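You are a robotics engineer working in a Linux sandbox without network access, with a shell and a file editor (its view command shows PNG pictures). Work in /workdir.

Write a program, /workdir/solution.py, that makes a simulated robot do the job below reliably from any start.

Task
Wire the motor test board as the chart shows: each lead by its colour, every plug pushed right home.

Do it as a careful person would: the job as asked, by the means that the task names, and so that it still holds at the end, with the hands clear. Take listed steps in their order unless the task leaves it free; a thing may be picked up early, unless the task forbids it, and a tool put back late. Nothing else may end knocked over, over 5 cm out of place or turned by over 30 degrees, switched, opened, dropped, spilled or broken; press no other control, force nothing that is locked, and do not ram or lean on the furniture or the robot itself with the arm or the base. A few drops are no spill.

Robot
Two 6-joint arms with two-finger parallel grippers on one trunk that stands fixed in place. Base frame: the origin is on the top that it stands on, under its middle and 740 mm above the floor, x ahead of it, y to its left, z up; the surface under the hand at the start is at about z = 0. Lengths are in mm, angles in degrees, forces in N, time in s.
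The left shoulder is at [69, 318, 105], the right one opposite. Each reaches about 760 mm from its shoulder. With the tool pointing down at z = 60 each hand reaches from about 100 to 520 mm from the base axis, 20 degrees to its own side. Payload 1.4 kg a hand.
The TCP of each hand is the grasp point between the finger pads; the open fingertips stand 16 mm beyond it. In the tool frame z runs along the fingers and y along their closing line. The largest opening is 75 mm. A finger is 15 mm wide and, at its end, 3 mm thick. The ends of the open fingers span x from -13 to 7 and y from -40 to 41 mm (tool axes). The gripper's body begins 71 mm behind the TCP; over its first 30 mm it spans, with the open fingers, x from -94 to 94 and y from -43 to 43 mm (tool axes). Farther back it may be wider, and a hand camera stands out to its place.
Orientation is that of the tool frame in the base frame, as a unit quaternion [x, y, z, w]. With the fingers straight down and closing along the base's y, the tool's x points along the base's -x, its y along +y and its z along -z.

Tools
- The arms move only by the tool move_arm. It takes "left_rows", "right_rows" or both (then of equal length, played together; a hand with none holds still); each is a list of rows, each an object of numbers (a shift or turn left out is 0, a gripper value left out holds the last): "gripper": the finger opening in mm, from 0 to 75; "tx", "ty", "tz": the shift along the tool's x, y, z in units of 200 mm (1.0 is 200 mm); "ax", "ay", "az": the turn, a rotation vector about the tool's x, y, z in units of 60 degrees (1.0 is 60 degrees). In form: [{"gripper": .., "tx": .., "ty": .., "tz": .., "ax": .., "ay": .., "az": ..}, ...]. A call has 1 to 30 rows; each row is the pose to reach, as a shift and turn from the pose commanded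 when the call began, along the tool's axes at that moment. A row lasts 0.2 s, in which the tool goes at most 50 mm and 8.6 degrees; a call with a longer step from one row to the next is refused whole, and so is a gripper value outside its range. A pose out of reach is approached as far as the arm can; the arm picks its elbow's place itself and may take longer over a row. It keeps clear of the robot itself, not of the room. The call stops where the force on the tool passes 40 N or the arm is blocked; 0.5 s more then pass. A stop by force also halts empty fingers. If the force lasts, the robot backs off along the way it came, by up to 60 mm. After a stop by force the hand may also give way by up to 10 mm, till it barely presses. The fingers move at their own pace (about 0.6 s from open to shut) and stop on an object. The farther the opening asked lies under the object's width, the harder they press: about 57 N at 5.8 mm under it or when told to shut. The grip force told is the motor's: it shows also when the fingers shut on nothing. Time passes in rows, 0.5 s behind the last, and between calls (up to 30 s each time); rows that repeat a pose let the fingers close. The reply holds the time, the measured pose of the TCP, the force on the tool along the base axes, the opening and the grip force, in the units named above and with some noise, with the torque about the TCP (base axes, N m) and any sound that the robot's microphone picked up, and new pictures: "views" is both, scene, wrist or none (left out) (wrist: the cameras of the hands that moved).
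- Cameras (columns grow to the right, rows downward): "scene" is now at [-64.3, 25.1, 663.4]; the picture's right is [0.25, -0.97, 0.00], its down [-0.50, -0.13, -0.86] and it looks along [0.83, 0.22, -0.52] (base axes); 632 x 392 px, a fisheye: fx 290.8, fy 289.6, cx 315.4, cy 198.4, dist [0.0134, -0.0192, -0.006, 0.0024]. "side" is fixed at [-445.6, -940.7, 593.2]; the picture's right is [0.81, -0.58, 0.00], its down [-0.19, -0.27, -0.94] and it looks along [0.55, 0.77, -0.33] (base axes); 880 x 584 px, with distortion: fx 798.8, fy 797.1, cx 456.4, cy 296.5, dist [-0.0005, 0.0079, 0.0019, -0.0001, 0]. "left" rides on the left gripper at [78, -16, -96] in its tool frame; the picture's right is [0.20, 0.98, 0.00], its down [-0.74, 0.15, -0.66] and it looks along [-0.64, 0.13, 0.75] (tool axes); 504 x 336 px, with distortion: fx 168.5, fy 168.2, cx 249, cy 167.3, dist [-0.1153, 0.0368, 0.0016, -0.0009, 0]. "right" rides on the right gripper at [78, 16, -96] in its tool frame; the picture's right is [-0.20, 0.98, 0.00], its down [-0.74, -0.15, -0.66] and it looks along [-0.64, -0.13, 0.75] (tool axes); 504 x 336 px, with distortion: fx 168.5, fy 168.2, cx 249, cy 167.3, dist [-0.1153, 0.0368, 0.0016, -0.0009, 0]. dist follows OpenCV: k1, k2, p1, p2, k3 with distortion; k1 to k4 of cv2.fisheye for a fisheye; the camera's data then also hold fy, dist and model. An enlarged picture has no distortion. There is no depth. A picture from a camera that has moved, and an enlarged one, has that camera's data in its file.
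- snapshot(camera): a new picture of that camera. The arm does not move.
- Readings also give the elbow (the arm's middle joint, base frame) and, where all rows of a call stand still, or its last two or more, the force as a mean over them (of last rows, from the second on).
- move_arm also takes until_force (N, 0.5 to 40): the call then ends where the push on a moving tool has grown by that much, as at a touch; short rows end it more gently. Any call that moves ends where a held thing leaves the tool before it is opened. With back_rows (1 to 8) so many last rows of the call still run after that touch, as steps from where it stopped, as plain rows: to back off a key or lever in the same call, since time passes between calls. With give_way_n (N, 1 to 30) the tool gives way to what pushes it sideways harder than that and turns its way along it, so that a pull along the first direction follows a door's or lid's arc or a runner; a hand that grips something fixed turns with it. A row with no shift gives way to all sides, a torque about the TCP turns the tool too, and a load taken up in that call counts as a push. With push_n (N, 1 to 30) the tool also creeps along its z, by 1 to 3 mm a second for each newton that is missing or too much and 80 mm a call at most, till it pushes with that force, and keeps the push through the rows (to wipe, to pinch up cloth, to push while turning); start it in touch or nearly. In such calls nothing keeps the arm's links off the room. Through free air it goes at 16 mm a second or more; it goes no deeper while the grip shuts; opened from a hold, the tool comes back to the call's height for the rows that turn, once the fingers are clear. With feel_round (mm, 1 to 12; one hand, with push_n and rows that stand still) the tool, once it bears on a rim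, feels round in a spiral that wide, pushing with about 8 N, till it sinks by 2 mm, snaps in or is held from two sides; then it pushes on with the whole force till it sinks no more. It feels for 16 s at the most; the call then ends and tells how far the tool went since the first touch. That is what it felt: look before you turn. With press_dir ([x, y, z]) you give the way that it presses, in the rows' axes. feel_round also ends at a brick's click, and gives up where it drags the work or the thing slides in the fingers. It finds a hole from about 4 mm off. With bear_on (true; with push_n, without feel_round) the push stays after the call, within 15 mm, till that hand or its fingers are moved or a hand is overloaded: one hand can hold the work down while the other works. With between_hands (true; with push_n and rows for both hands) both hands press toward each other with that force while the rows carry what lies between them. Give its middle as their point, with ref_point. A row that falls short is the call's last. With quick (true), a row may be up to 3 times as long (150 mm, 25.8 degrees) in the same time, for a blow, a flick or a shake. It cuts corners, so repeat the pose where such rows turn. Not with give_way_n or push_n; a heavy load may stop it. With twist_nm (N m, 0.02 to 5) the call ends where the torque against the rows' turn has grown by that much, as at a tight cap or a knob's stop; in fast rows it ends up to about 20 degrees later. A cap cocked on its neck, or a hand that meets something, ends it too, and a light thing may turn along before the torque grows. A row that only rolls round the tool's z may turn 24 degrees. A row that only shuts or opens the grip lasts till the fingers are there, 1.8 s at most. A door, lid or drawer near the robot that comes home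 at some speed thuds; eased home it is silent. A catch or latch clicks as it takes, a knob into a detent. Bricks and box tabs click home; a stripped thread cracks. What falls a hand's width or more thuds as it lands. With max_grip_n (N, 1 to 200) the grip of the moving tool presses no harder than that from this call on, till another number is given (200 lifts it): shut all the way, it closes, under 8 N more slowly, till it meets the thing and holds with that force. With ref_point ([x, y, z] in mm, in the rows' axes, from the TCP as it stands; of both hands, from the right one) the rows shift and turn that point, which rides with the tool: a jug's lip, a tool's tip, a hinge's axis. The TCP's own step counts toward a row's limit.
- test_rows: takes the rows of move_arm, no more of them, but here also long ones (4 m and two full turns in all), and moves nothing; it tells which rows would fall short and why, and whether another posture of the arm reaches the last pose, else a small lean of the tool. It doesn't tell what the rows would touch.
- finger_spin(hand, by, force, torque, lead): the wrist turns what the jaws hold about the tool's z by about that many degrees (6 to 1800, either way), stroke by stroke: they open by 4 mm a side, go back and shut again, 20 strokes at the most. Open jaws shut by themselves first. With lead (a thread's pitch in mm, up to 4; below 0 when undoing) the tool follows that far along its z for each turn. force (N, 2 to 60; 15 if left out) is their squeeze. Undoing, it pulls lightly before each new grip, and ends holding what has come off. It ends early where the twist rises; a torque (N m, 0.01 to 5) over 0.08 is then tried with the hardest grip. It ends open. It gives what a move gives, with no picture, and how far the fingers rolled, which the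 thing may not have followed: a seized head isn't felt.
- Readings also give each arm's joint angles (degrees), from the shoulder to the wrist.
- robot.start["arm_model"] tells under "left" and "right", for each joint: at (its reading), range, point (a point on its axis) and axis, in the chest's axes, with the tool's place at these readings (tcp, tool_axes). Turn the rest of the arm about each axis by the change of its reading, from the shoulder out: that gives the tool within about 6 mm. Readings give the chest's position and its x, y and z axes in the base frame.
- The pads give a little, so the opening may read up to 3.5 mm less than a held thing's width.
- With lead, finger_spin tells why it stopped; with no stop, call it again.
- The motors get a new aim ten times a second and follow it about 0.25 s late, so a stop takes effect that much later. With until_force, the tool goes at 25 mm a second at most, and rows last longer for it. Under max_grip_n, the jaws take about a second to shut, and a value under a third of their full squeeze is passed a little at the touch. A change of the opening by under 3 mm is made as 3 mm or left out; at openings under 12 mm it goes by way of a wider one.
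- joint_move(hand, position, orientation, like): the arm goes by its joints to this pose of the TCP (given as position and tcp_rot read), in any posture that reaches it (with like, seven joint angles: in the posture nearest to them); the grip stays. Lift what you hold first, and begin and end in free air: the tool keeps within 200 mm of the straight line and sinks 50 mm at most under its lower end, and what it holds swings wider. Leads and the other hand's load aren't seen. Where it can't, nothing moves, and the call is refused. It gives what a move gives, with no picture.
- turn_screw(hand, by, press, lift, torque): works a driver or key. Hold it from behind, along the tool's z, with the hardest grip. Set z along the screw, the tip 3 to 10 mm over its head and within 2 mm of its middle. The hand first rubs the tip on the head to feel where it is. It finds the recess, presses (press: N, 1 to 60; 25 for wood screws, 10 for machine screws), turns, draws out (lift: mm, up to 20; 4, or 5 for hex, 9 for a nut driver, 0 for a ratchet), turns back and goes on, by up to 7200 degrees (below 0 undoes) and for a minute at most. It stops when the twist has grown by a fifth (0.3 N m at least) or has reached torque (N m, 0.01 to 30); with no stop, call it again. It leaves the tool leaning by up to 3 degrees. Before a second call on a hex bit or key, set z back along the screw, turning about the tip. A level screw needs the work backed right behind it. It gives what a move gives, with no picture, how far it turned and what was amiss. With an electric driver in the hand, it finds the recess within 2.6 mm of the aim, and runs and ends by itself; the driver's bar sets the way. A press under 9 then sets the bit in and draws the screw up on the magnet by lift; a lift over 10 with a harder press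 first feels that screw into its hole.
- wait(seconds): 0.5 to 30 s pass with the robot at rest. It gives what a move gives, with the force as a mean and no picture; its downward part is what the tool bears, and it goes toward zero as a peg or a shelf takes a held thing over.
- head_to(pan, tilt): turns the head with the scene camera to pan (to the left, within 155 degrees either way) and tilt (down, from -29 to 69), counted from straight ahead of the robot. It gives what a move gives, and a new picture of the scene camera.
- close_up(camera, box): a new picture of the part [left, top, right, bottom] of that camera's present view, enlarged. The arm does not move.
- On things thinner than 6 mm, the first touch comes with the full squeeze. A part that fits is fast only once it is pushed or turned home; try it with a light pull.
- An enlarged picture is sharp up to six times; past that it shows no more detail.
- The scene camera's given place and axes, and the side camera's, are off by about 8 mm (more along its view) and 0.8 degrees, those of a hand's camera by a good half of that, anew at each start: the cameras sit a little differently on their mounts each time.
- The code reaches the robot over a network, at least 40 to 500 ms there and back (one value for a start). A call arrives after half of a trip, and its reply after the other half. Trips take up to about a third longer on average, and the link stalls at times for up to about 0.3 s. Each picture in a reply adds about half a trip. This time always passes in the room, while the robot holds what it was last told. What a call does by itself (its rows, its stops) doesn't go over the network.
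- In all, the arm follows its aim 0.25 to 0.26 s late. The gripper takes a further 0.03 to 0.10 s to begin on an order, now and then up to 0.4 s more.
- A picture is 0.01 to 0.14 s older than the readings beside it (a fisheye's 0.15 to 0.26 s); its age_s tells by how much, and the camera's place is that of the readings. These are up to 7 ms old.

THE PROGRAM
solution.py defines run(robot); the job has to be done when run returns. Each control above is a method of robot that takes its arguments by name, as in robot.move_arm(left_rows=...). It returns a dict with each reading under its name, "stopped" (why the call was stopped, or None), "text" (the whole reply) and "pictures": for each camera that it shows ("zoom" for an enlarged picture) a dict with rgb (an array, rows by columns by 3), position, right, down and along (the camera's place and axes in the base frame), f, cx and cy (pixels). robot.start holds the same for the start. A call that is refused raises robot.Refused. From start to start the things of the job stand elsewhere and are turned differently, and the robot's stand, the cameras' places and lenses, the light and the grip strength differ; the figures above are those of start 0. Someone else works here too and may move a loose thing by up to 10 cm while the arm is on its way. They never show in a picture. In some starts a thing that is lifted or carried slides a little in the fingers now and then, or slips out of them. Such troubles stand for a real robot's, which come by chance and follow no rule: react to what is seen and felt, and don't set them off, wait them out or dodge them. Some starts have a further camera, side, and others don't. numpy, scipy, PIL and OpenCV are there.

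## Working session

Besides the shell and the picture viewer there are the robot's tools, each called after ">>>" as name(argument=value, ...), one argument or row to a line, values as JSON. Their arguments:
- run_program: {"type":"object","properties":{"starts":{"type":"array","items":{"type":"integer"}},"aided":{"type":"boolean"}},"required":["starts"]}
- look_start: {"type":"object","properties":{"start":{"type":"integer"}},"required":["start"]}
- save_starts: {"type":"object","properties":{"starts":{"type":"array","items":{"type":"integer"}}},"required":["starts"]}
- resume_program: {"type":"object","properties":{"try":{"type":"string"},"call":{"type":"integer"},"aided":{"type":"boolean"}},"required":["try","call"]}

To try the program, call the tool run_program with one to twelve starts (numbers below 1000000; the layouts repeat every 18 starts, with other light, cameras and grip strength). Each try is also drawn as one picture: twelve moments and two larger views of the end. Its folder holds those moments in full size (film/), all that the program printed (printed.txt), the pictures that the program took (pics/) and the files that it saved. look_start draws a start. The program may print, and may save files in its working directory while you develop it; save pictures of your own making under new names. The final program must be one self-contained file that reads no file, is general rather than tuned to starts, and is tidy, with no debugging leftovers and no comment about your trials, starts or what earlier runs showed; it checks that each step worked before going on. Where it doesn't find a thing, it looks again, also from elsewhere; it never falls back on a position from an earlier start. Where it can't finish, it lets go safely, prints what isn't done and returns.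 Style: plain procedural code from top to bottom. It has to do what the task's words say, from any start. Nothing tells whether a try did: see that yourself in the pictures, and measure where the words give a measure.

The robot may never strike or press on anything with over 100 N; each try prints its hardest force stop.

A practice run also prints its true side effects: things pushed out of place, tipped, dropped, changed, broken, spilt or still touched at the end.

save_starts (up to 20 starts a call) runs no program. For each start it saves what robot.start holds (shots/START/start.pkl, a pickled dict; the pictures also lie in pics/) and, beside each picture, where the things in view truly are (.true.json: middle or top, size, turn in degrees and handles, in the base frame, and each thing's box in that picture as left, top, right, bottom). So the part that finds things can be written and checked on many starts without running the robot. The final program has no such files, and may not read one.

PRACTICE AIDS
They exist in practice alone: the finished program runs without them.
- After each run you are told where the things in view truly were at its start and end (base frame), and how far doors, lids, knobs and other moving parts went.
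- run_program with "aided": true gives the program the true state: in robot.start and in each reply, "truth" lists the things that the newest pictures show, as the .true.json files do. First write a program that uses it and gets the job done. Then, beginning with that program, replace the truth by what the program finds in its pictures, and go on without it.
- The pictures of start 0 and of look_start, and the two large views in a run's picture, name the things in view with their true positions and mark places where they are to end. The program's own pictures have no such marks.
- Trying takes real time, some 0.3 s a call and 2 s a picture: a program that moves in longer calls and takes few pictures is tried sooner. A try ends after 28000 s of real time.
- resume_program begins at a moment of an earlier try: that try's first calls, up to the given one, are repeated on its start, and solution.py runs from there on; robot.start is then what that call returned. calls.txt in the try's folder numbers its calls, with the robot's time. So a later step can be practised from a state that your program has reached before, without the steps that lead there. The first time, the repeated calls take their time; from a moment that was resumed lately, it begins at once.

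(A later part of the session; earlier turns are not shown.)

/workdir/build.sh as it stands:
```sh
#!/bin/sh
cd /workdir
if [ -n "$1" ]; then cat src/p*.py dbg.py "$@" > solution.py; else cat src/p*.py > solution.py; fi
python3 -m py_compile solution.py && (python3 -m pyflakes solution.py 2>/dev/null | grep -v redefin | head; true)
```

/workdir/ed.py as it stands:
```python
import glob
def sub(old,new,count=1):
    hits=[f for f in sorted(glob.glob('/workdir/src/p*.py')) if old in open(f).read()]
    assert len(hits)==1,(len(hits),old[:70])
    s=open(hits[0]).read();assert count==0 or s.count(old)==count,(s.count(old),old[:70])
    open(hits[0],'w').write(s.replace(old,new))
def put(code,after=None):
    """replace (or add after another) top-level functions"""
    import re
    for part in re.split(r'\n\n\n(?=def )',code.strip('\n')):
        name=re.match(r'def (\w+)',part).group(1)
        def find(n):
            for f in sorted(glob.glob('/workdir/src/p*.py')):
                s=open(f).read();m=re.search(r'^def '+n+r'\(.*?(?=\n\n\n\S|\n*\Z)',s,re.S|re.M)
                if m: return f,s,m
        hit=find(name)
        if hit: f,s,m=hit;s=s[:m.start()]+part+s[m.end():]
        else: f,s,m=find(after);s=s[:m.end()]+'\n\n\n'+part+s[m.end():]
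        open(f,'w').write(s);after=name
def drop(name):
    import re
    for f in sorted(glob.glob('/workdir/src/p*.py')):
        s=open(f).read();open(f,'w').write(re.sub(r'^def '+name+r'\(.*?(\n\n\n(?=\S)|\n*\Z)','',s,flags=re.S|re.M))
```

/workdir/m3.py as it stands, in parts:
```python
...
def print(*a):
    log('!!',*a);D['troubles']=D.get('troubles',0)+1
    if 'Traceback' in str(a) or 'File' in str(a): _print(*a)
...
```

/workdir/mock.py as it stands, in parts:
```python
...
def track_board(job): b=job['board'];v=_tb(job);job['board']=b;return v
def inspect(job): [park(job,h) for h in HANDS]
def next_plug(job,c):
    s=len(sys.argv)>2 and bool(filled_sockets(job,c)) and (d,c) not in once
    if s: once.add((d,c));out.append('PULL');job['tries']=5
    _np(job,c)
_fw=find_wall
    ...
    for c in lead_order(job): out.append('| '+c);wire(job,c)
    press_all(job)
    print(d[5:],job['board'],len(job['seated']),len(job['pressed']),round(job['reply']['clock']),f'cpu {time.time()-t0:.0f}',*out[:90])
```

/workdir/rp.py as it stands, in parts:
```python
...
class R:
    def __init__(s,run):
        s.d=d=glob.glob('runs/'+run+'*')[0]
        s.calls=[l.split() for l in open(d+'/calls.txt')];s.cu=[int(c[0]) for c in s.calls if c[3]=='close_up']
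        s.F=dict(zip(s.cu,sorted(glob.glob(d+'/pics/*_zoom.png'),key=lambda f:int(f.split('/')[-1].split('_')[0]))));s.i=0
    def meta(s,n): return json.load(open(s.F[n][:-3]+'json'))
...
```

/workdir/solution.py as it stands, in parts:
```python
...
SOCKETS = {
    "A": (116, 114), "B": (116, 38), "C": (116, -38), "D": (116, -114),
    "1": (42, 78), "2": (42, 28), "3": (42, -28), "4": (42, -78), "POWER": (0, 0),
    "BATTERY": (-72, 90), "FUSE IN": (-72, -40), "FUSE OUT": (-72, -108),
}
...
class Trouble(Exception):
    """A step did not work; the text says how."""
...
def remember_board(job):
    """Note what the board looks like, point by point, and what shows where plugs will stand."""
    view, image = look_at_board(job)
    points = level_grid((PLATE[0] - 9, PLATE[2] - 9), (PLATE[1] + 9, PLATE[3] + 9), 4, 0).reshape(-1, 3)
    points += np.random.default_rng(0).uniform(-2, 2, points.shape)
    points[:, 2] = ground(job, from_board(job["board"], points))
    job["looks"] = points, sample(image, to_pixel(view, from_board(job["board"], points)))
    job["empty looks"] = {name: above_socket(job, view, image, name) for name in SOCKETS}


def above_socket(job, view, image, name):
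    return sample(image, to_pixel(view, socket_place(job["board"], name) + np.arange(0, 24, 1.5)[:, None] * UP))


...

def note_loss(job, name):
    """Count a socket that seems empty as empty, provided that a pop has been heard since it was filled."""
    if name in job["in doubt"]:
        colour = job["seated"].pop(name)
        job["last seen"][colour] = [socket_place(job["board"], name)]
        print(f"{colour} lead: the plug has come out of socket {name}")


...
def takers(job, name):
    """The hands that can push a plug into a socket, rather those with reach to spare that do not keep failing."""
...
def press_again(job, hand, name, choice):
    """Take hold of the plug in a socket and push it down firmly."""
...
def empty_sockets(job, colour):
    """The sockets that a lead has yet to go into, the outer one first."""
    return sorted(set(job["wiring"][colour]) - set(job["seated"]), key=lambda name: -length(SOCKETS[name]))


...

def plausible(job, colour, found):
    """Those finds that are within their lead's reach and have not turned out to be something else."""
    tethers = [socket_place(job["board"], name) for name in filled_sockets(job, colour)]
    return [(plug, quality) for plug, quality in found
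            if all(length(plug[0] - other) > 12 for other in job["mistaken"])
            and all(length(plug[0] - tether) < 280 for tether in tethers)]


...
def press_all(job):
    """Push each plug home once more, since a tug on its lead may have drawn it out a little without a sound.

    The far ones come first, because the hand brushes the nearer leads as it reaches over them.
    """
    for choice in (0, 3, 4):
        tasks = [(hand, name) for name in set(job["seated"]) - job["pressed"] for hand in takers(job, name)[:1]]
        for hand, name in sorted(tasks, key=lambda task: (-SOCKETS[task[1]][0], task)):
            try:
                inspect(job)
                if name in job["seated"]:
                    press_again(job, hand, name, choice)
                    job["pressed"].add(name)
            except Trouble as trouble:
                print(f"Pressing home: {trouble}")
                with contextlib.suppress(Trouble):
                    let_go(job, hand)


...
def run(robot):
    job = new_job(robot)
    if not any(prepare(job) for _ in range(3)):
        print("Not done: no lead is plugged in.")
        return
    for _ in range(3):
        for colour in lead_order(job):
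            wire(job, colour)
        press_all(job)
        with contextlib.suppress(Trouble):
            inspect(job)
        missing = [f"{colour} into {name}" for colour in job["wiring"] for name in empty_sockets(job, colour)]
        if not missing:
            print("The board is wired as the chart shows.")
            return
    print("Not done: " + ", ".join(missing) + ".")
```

View /workdir/v/a.png

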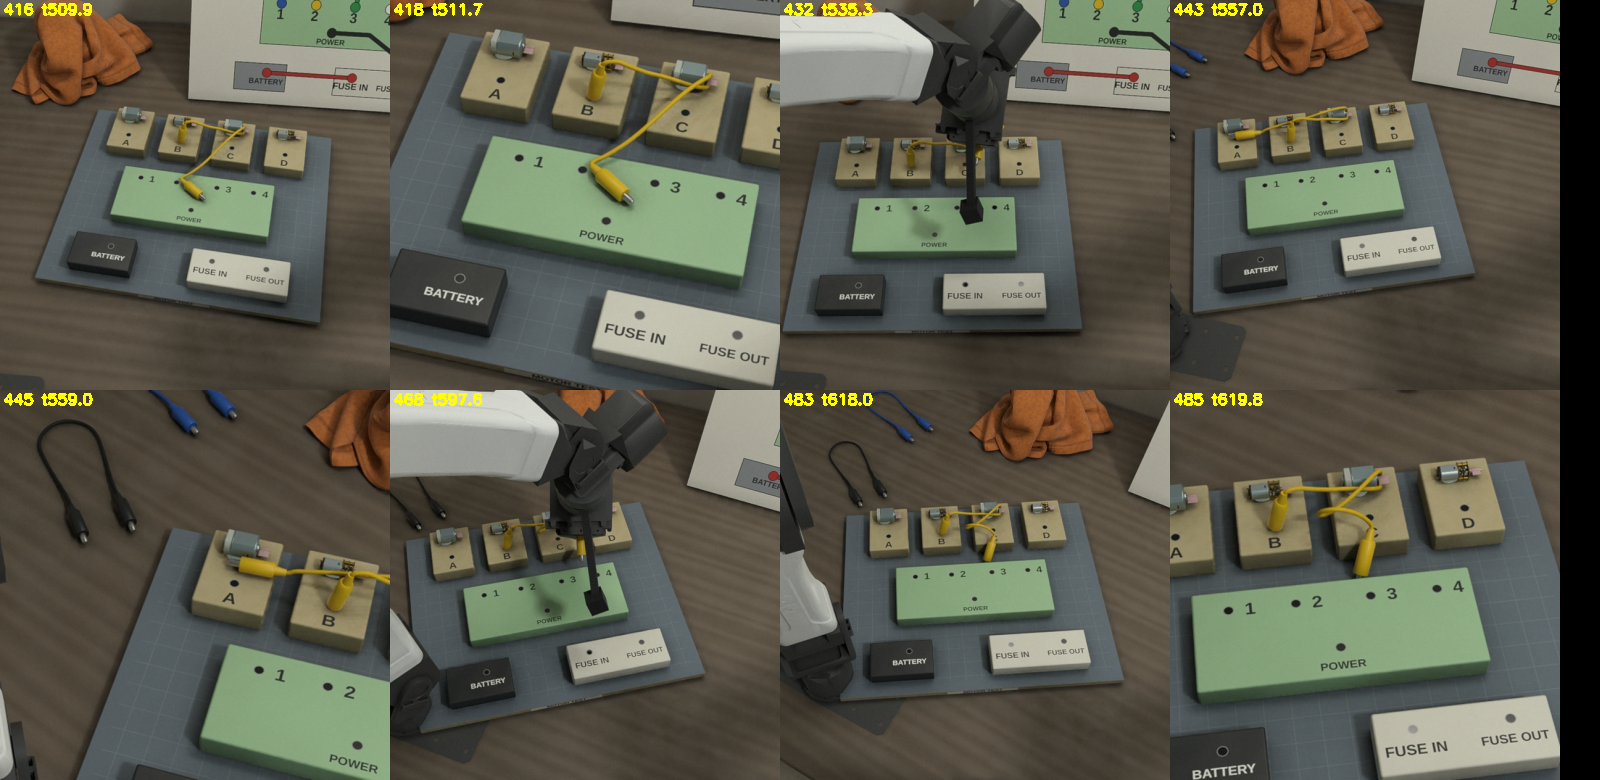

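```bash
cd /workdir && python3 - <<'E'
from ed import *
sub('''    job["empty looks"] = {name: above_socket(job, view, image, name) for name in SOCKETS}
''','''    job["empty looks"] = {name: above_socket(job, view, image, name) for name in SOCKETS}
    job["first board"] = np.array(job["board"])
''')
sub('''def note_loss(job, name):''','''def board_dragged(job):
    """Whether the board is so far out of place that a snagged lead must be pulling it along."""
    x, y, angle = job["board"] - job["first board"]
    return np.hypot(x, y) > 150 or abs(angle) > 30


def note_loss(job, name):''')
sub('''            inspect(job)
            job["tries"] += 1
''','''            inspect(job)
            if board_dragged(job):
                return
            job["tries"] += 1
''')
sub('''    for choice in (0, 3, 4):
        tasks = [(hand, name) for name in set(job["seated"]) - job["pressed"] for hand in takers(job, name)[:1]]
        for hand, name in sorted(tasks, key=lambda task: (-SOCKETS[task[1]][0], task)):
            try:
                inspect(job)
                if name in job["seated"]:
                    press_again(job, hand, name, choice)
                    job["pressed"].add(name)
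''','''    tasks = [(hand, name) for name in set(job["seated"]) - job["pressed"] for hand in takers(job, name)[:1]]
    for hand, name in sorted(tasks, key=lambda task: (-SOCKETS[task[1]][0], task)):
        for choice in (0, 3, 4):
            try:
                inspect(job)
                if name in job["seated"]:
                    press_again(job, hand, name, choice)
                    job["pressed"].add(name)
                break
''')
sub('''def plausible(job, colour, found):''','''def missing_plugs(job):
    return [f"{colour} into {name}" for colour in job["wiring"] for name in empty_sockets(job, colour)]


def plausible(job, colour, found):''')
sub('''        press_all(job)
        with contextlib.suppress(Trouble):
            inspect(job)
        missing = [f"{colour} into {name}" for colour in job["wiring"] for name in empty_sockets(job, colour)]
        if not missing:
''','''        if board_dragged(job):
            print("Stopping, because the board has been dragged out of place.")
            break
        press_all(job)
        with contextlib.suppress(Trouble):
            inspect(job)
        if not missing_plugs(job):
''')
sub('''", ".join(missing) + ".")''','''", ".join(missing_plugs(job) or ["the last push on each plug"]) + ".")''')
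E
./build.sh; awk 'length>120' src/*.py; diff -r src src_066 | wc -l; OMP_NUM_THREADS=1 python3 mock.py 053_start41 | cut -c1-90 &
cd /workdir; cat > t41.py <<'E'
import numpy as np, solution as s
for drag in (0,200):
    def new_job(r): return {"wiring":{"red":("BATTERY","FUSE IN")},"seated":{},"board":np.array([300.,drag,0]),"first board":np.array([300.,0,0]),"caught":set(),"mishaps":0,"pressed":set()}
    log=[]
    def nxt(job,c): job["seated"][s.empty_sockets(job,c)[0]]=c
    def pa(job,h,n,c):
        log.append((n,c))
        if c==0 and n=="BATTERY": raise s.Trouble("x")
    s.new_job=new_job;s.prepare=lambda j:True;s.inspect=lambda j:None;s.next_plug=nxt;s.takers=lambda j,n:["left"];s.press_again=pa;s.let_go=lambda j,h:None
    s.run(None);print(log)
E
OMP_NUM_THREADS=1 python3 t41.py; wait; rm -rf src_067; cp -r src src_067; grep -n "open(\|pickle\|imwrite\|truth" solution.py
```

```text
42
Pressing home: x
The board is wired as the chart shows.
[('BATTERY', 0), ('BATTERY', 3), ('FUSE IN', 0)]
Stopping, because the board has been dragged out of place.
Not done: red into BATTERY, red into FUSE IN.
[]
053_start41 [280.6 238.    4.4] 12 12 1460 cpu 45 | yellow l112 put[ 99 320] l80 lay[ 37 1
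695:    """Look at the sockets with every camera and learn how the readings differ from the truth."""
```

>>> run_program(
  starts=[100,101,102,103],
  aided=false,
)

```text
start 100: the program ran to its end; ended at 1775 s after 1299 calls; force stops 0; side effects: none; picture: runs/067_start100/film.png
truly, at the start (base frame, mm): red lead middle [122.0, 686.0, 3.0]; red plug middle [103.0, 604.0, 6.0], turned 1.0 degrees; red plug middle [145.0, 605.0, 6.0], turned -178.0 degrees; black lead middle [267.0, 716.0, 3.0]; black plug middle [238.0, 636.0, 6.0], turned -7.0 degrees; black plug middle [280.0, 632.0, 6.0], turned 175.0 degrees; blue lead middle [370.0, 630.0, 3.0]; blue plug middle [317.0, 564.0, 6.0], turned -25.0 degrees; blue plug middle [355.0, 547.0, 6.0], turned 156.0 degrees; yellow lead middle [451.0, 638.0, 3.0]; yellow plug middle [424.0, 558.0, 6.0], turned -5.0 degrees; yellow plug middle [465.0, 555.0, 6.0], turned 176.0 degrees; green lead middle [430.0, -394.0, 4.0]; green plug middle [423.0, -307.0, 8.0], turned -59.0 degrees; green plug middle [471.0, -322.0, 6.0], turned 166.0 degrees; white lead middle [587.0, -361.0, 3.0]
truly, at the end (base frame, mm): red lead middle [260.0, 188.0, 63.0]; red plug middle [240.0, 142.0, 44.0], turned 116.0 degrees; red plug middle [253.0, 271.0, 44.0], turned -147.0 degrees; black lead middle [291.0, 133.0, 66.0]; black plug middle [316.0, 175.0, 44.0], turned 41.0 degrees; black plug middle [235.0, 73.0, 44.0], turned 105.0 degrees; blue lead middle [410.0, 286.0, 79.0]; blue plug middle [442.0, 278.0, 44.0], turned -161.0 degrees; blue plug middle [365.0, 249.0, 44.0], turned -165.0 degrees; yellow lead middle [408.0, 168.0, 79.0]; yellow plug middle [435.0, 202.0, 44.0], turned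 142.0 degrees; yellow plug middle [360.0, 199.0, 44.0], turned 4.0 degrees; green lead middle [426.0, -370.0, 11.0]; green plug middle [424.0, -268.0, 13.0], turned -103.0 degrees; green plug middle [476.0, -320.0, 6.0], turned 168.0 degrees; white lead middle [419.0, 85.0, 64.0]
yellow lead: the plug does not show clearly
green lead: it is caught in a cloth and would drag it out of place
blue lead: the plug cannot be stood up
white lead: the fingers did not close on the plug alone
white lead: stopped in row 3 (left hand): the held thing left the tool; the commanded pose is now the measured one
Pressing home: the fingers did not close on the plug in socket D
Not done: green into C, green into 3.

start 101: the program ran to its end; ended at 2392 s after 1465 calls; force stops 0; side effects: none; picture: runs/067_start101/film.png
truly, at the start (base frame, mm): red lead middle [114.0, 802.0, 3.0]; red plug middle [90.0, 721.0, 6.0], turned -3.0 degrees; red plug middle [132.0, 720.0, 6.0], turned 178.0 degrees; black lead middle [305.0, 745.0, 3.0]; black plug middle [258.0, 675.0, 6.0], turned -20.0 degrees; black plug middle [298.0, 661.0, 6.0], turned 161.0 degrees; blue lead middle [391.0, 702.0, 3.0]; blue plug middle [355.0, 625.0, 6.0], turned -11.0 degrees; blue plug middle [396.0, 617.0, 6.0], turned 170.0 degrees; yellow lead middle [498.0, 742.0, 3.0]; yellow plug middle [455.0, 669.0, 6.0], turned -17.0 degrees; yellow plug middle [495.0, 658.0, 6.0], turned 164.0 degrees; green lead middle [378.0, -185.0, 3.0]; green plug middle [355.0, -103.0, 6.0], turned -178.0 degrees; green plug middle [397.0, -103.0, 6.0], turned 1.0 degrees; white lead middle [538.0, -276.0, 3.0]
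truly, at the end (base frame, mm): red lead middle [230.0, 289.0, 58.0]; red plug middle [204.0, 221.0, 44.0], turned 176.0 degrees; red plug middle [202.0, 352.0, 44.0], turned -56.0 degrees; black lead middle [268.0, 205.0, 56.0]; black plug middle [205.0, 153.0, 44.0], turned 116.0 degrees; black plug middle [276.0, 262.0, 44.0], turned -102.0 degrees; blue lead middle [356.0, 386.0, 52.0]; blue plug middle [390.0, 378.0, 44.0], turned -144.0 degrees; blue plug middle [316.0, 341.0, 44.0], turned -56.0 degrees; yellow lead middle [384.0, 320.0, 86.0]; yellow plug middle [317.0, 291.0, 44.0], turned 111.0 degrees; yellow plug middle [391.0, 302.0, 44.0], turned -156.0 degrees; green lead middle [355.0, 215.0, 62.0]; green plug middle [392.0, 226.0, 44.0], turned -37.0 degrees; green plug middle [318.0, 235.0, 44.0], turned -36.0 degrees; white lead middle [374.0, 133.0, 69.0]
blue lead: stopped in row 8 (left hand): the held thing left the tool; the commanded pose is now the measured one
red lead: the plug snapped in but did not go right home
red lead: the plug cannot be stood up
The board is wired as the chart shows.

start 102: the program ran to its end; ended at 2316 s after 1302 calls; force stops 1, the hardest at 40 N; side effects: none; picture: runs/067_start102/film.png
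truly, at the start (base frame, mm): red lead middle [189.0, 728.0, 3.0]; red plug middle [164.0, 647.0, 6.0], turned -4.0 degrees; red plug middle [205.0, 645.0, 6.0], turned 178.0 degrees; black lead middle [262.0, 633.0, 3.0]; black plug middle [267.0, 549.0, 6.0], turned 17.0 degrees; black plug middle [307.0, 562.0, 6.0], turned -162.0 degrees; blue lead middle [389.0, 639.0, 3.0]; blue plug middle [347.0, 566.0, 6.0], turned -16.0 degrees; blue plug middle [387.0, 554.0, 6.0], turned 165.0 degrees; yellow lead middle [465.0, 583.0, 3.0]; yellow plug middle [478.0, 500.0, 6.0], turned 22.0 degrees; yellow plug middle [516.0, 516.0, 6.0], turned -157.0 degrees; green lead middle [428.0, -284.0, 3.0]; green plug middle [381.0, -214.0, 6.0], turned -160.0 degrees; green plug middle [421.0, -200.0, 6.0], turned 19.0 degrees; white lead middle [497.0, -357.0, 3.0]
truly, at the end (base frame, mm): red lead middle [199.0, 162.0, 72.0]; red plug middle [208.0, 244.0, 44.0], turned 175.0 degrees; red plug middle [209.0, 115.0, 44.0], turned -119.0 degrees; black lead middle [264.0, 95.0, 63.0]; black plug middle [210.0, 47.0, 44.0], turned 100.0 degrees; black plug middle [281.0, 156.0, 44.0], turned 122.0 degrees; blue lead middle [378.0, 279.0, 75.0]; blue plug middle [322.0, 234.0, 44.0], turned 101.0 degrees; blue plug middle [395.0, 271.0, 44.0], turned -163.0 degrees; yellow lead middle [387.0, 164.0, 83.0]; yellow plug middle [396.0, 195.0, 44.0], turned -175.0 degrees; yellow plug middle [322.0, 184.0, 44.0], turned 177.0 degrees; green lead middle [375.0, 100.0, 67.0]; green plug middle [397.0, 119.0, 44.0], turned -51.0 degrees; green plug middle [323.0, 128.0, 44.0], turned 169.0 degrees; white lead middle [377.0, 70.0, 68.0]
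yellow lead: the plug does not show clearly
black lead: the plug has slipped in the fingers
The board is wired as the chart shows.

start 103: the program ran to its end; ended at 1896 s after 1346 calls; force stops 0; side effects: none; picture: runs/067_start103/film.png
truly, at the start (base frame, mm): red lead middle [156.0, 825.0, 3.0]; red plug middle [138.0, 743.0, 6.0], turned -178.0 degrees; red plug middle [178.0, 744.0, 6.0], turned -12.0 degrees; black lead middle [222.0, 787.0, 3.0]; black plug middle [244.0, 705.0, 6.0], turned 22.0 degrees; black plug middle [280.0, 725.0, 6.0], turned 26.0 degrees; blue lead middle [432.0, 708.0, 3.0]; blue plug middle [421.0, 625.0, 6.0], turned 6.0 degrees; blue plug middle [462.0, 629.0, 6.0], turned -173.0 degrees; yellow plug middle [500.0, 735.0, 6.0], turned -27.0 degrees; yellow plug middle [537.0, 716.0, 6.0], turned 154.0 degrees; green lead middle [408.0, -209.0, 3.0]; green plug middle [368.0, -135.0, 6.0], turned -165.0 degrees; green plug middle [408.0, -125.0, 6.0], turned 14.0 degrees; white lead middle [519.0, -250.0, 3.0]; white plug middle [484.0, -173.0, 6.0], turned -169.0 degrees
truly, at the end (base frame, mm): red lead middle [183.0, 349.0, 81.0]; red plug middle [202.0, 261.0, 44.0], turned -150.0 degrees; red plug middle [197.0, 391.0, 44.0], turned -82.0 degrees; black lead middle [257.0, 253.0, 58.0]; black plug middle [204.0, 192.0, 44.0], turned 128.0 degrees; black plug middle [272.0, 303.0, 44.0], turned -112.0 degrees; blue lead middle [364.0, 436.0, 63.0]; blue plug middle [311.0, 382.0, 44.0], turned 178.0 degrees; blue plug middle [384.0, 421.0, 44.0], turned 179.0 degrees; yellow lead middle [374.0, 317.0, 86.0]; yellow plug middle [386.0, 345.0, 44.0], turned 166.0 degrees;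 yellow plug middle [313.0, 332.0, 44.0], turned 31.0 degrees; green lead middle [380.0, 250.0, 74.0]; green plug middle [389.0, 269.0, 44.0], turned 18.0 degrees; green plug middle [315.0, 276.0, 44.0], turned 152.0 degrees; white lead middle [357.0, 186.0, 64.0]
yellow lead: the plug is out of reach
yellow lead: the plug is out of reach
yellow lead: the plug does not show clearly
blue lead: the plug has slipped in the fingers
The board is wired as the chart shows.
```

```bash
cd /workdir; cat src_067/p*.py | cmp - solution.py && echo same; OMP_NUM_THREADS=1 python3 - <<'E'
import glob,cv2,numpy as np
ims=[]
for d in sorted(glob.glob('runs/067_*')):
    F=sorted(glob.glob(d+'/pics/*_zoom.png'),key=lambda f:int(f.split('/')[-1].split('_')[0]))
    im=cv2.imread(F[-1]);h,w=im.shape[:2];im=im[int(.1*h):int(.8*h),int(.08*w):int(.92*w)]
    im=cv2.resize(im,(780,650),interpolation=cv2.INTER_AREA);cv2.putText(im,d[5:],(3,14),0,.5,(0,255,255),2);ims.append(im)
cv2.imwrite('v/a.png',np.vstack([np.hstack(ims[:2]),np.hstack(ims[2:])]))
E
grep -n -i "debug\|trial\b\|start [0-9]\|run [0-9]\|TODO" solution.py
```

```text
same
559:    fit, _, places, leaning = max(trials, key=lambda trial: trial[0])
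1120:    # A trial is (azimuth, elevation, shift along the plug, shift to its side).
```

View /workdir/v/a.png

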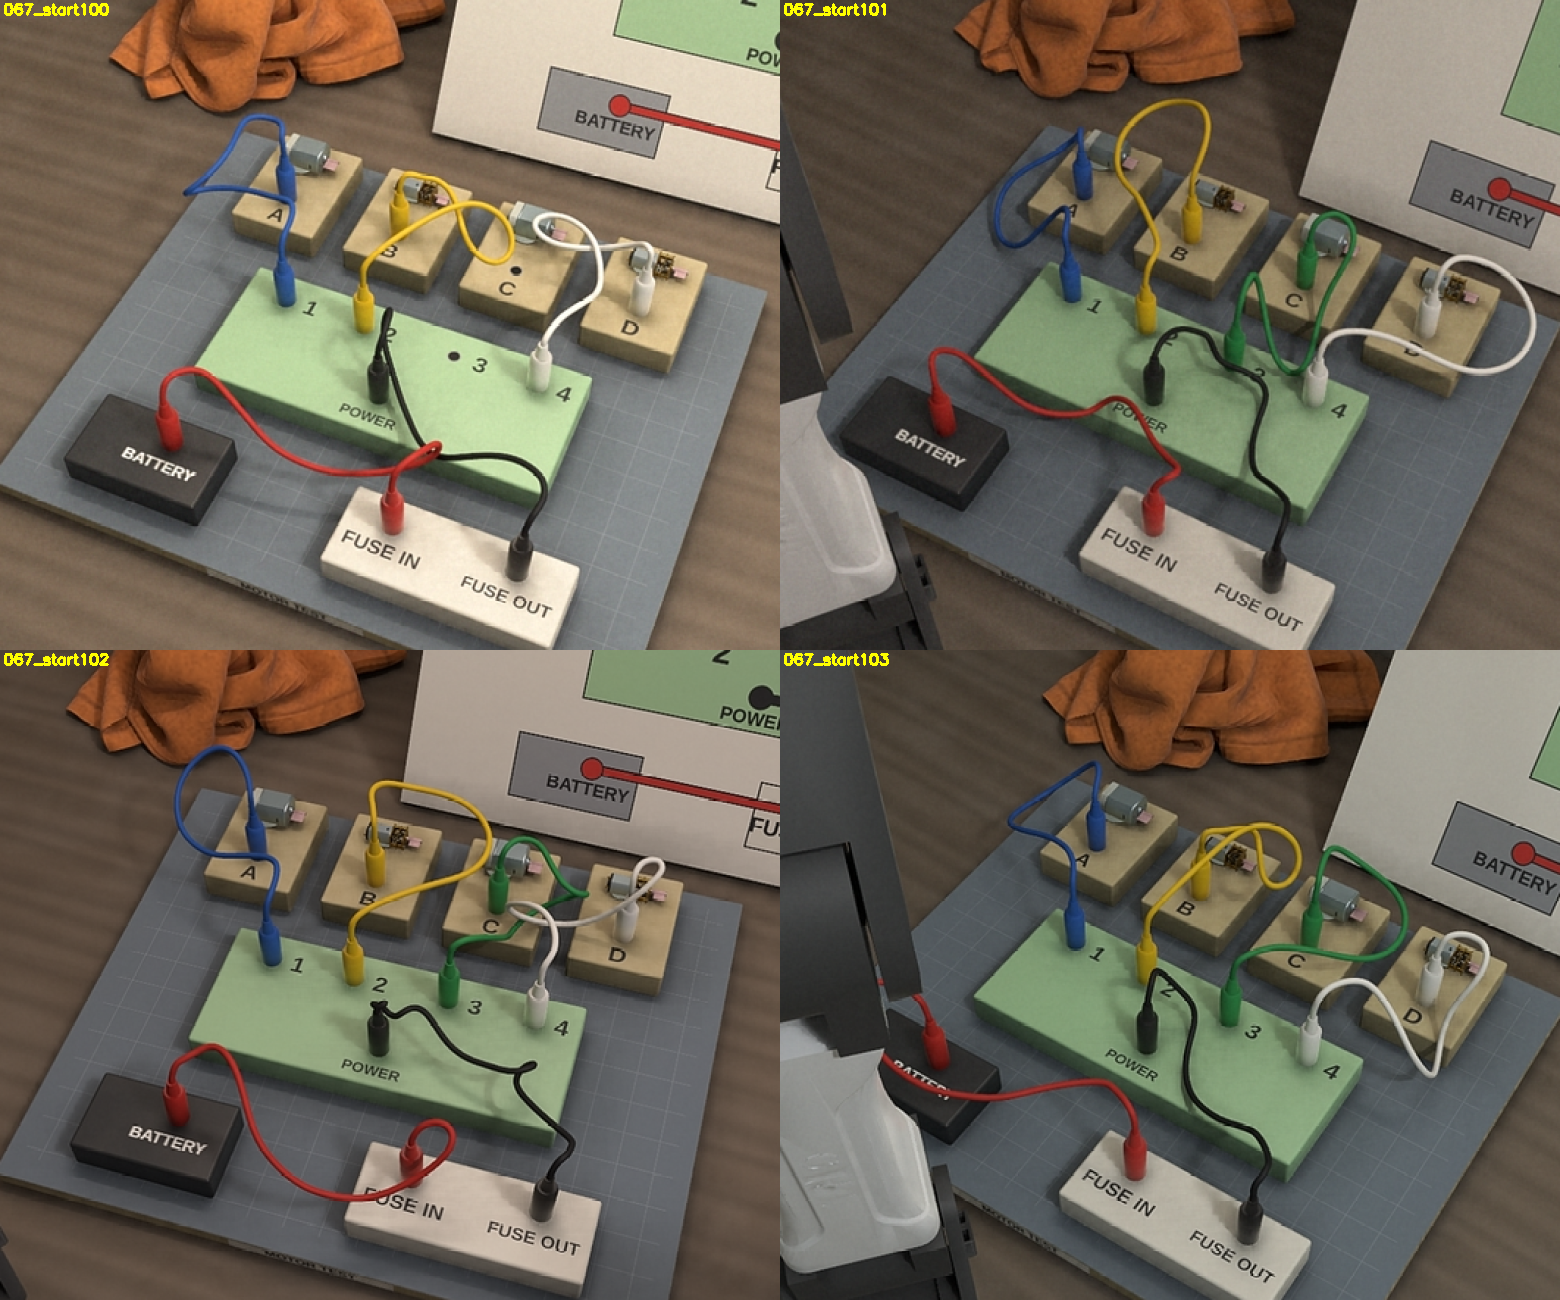

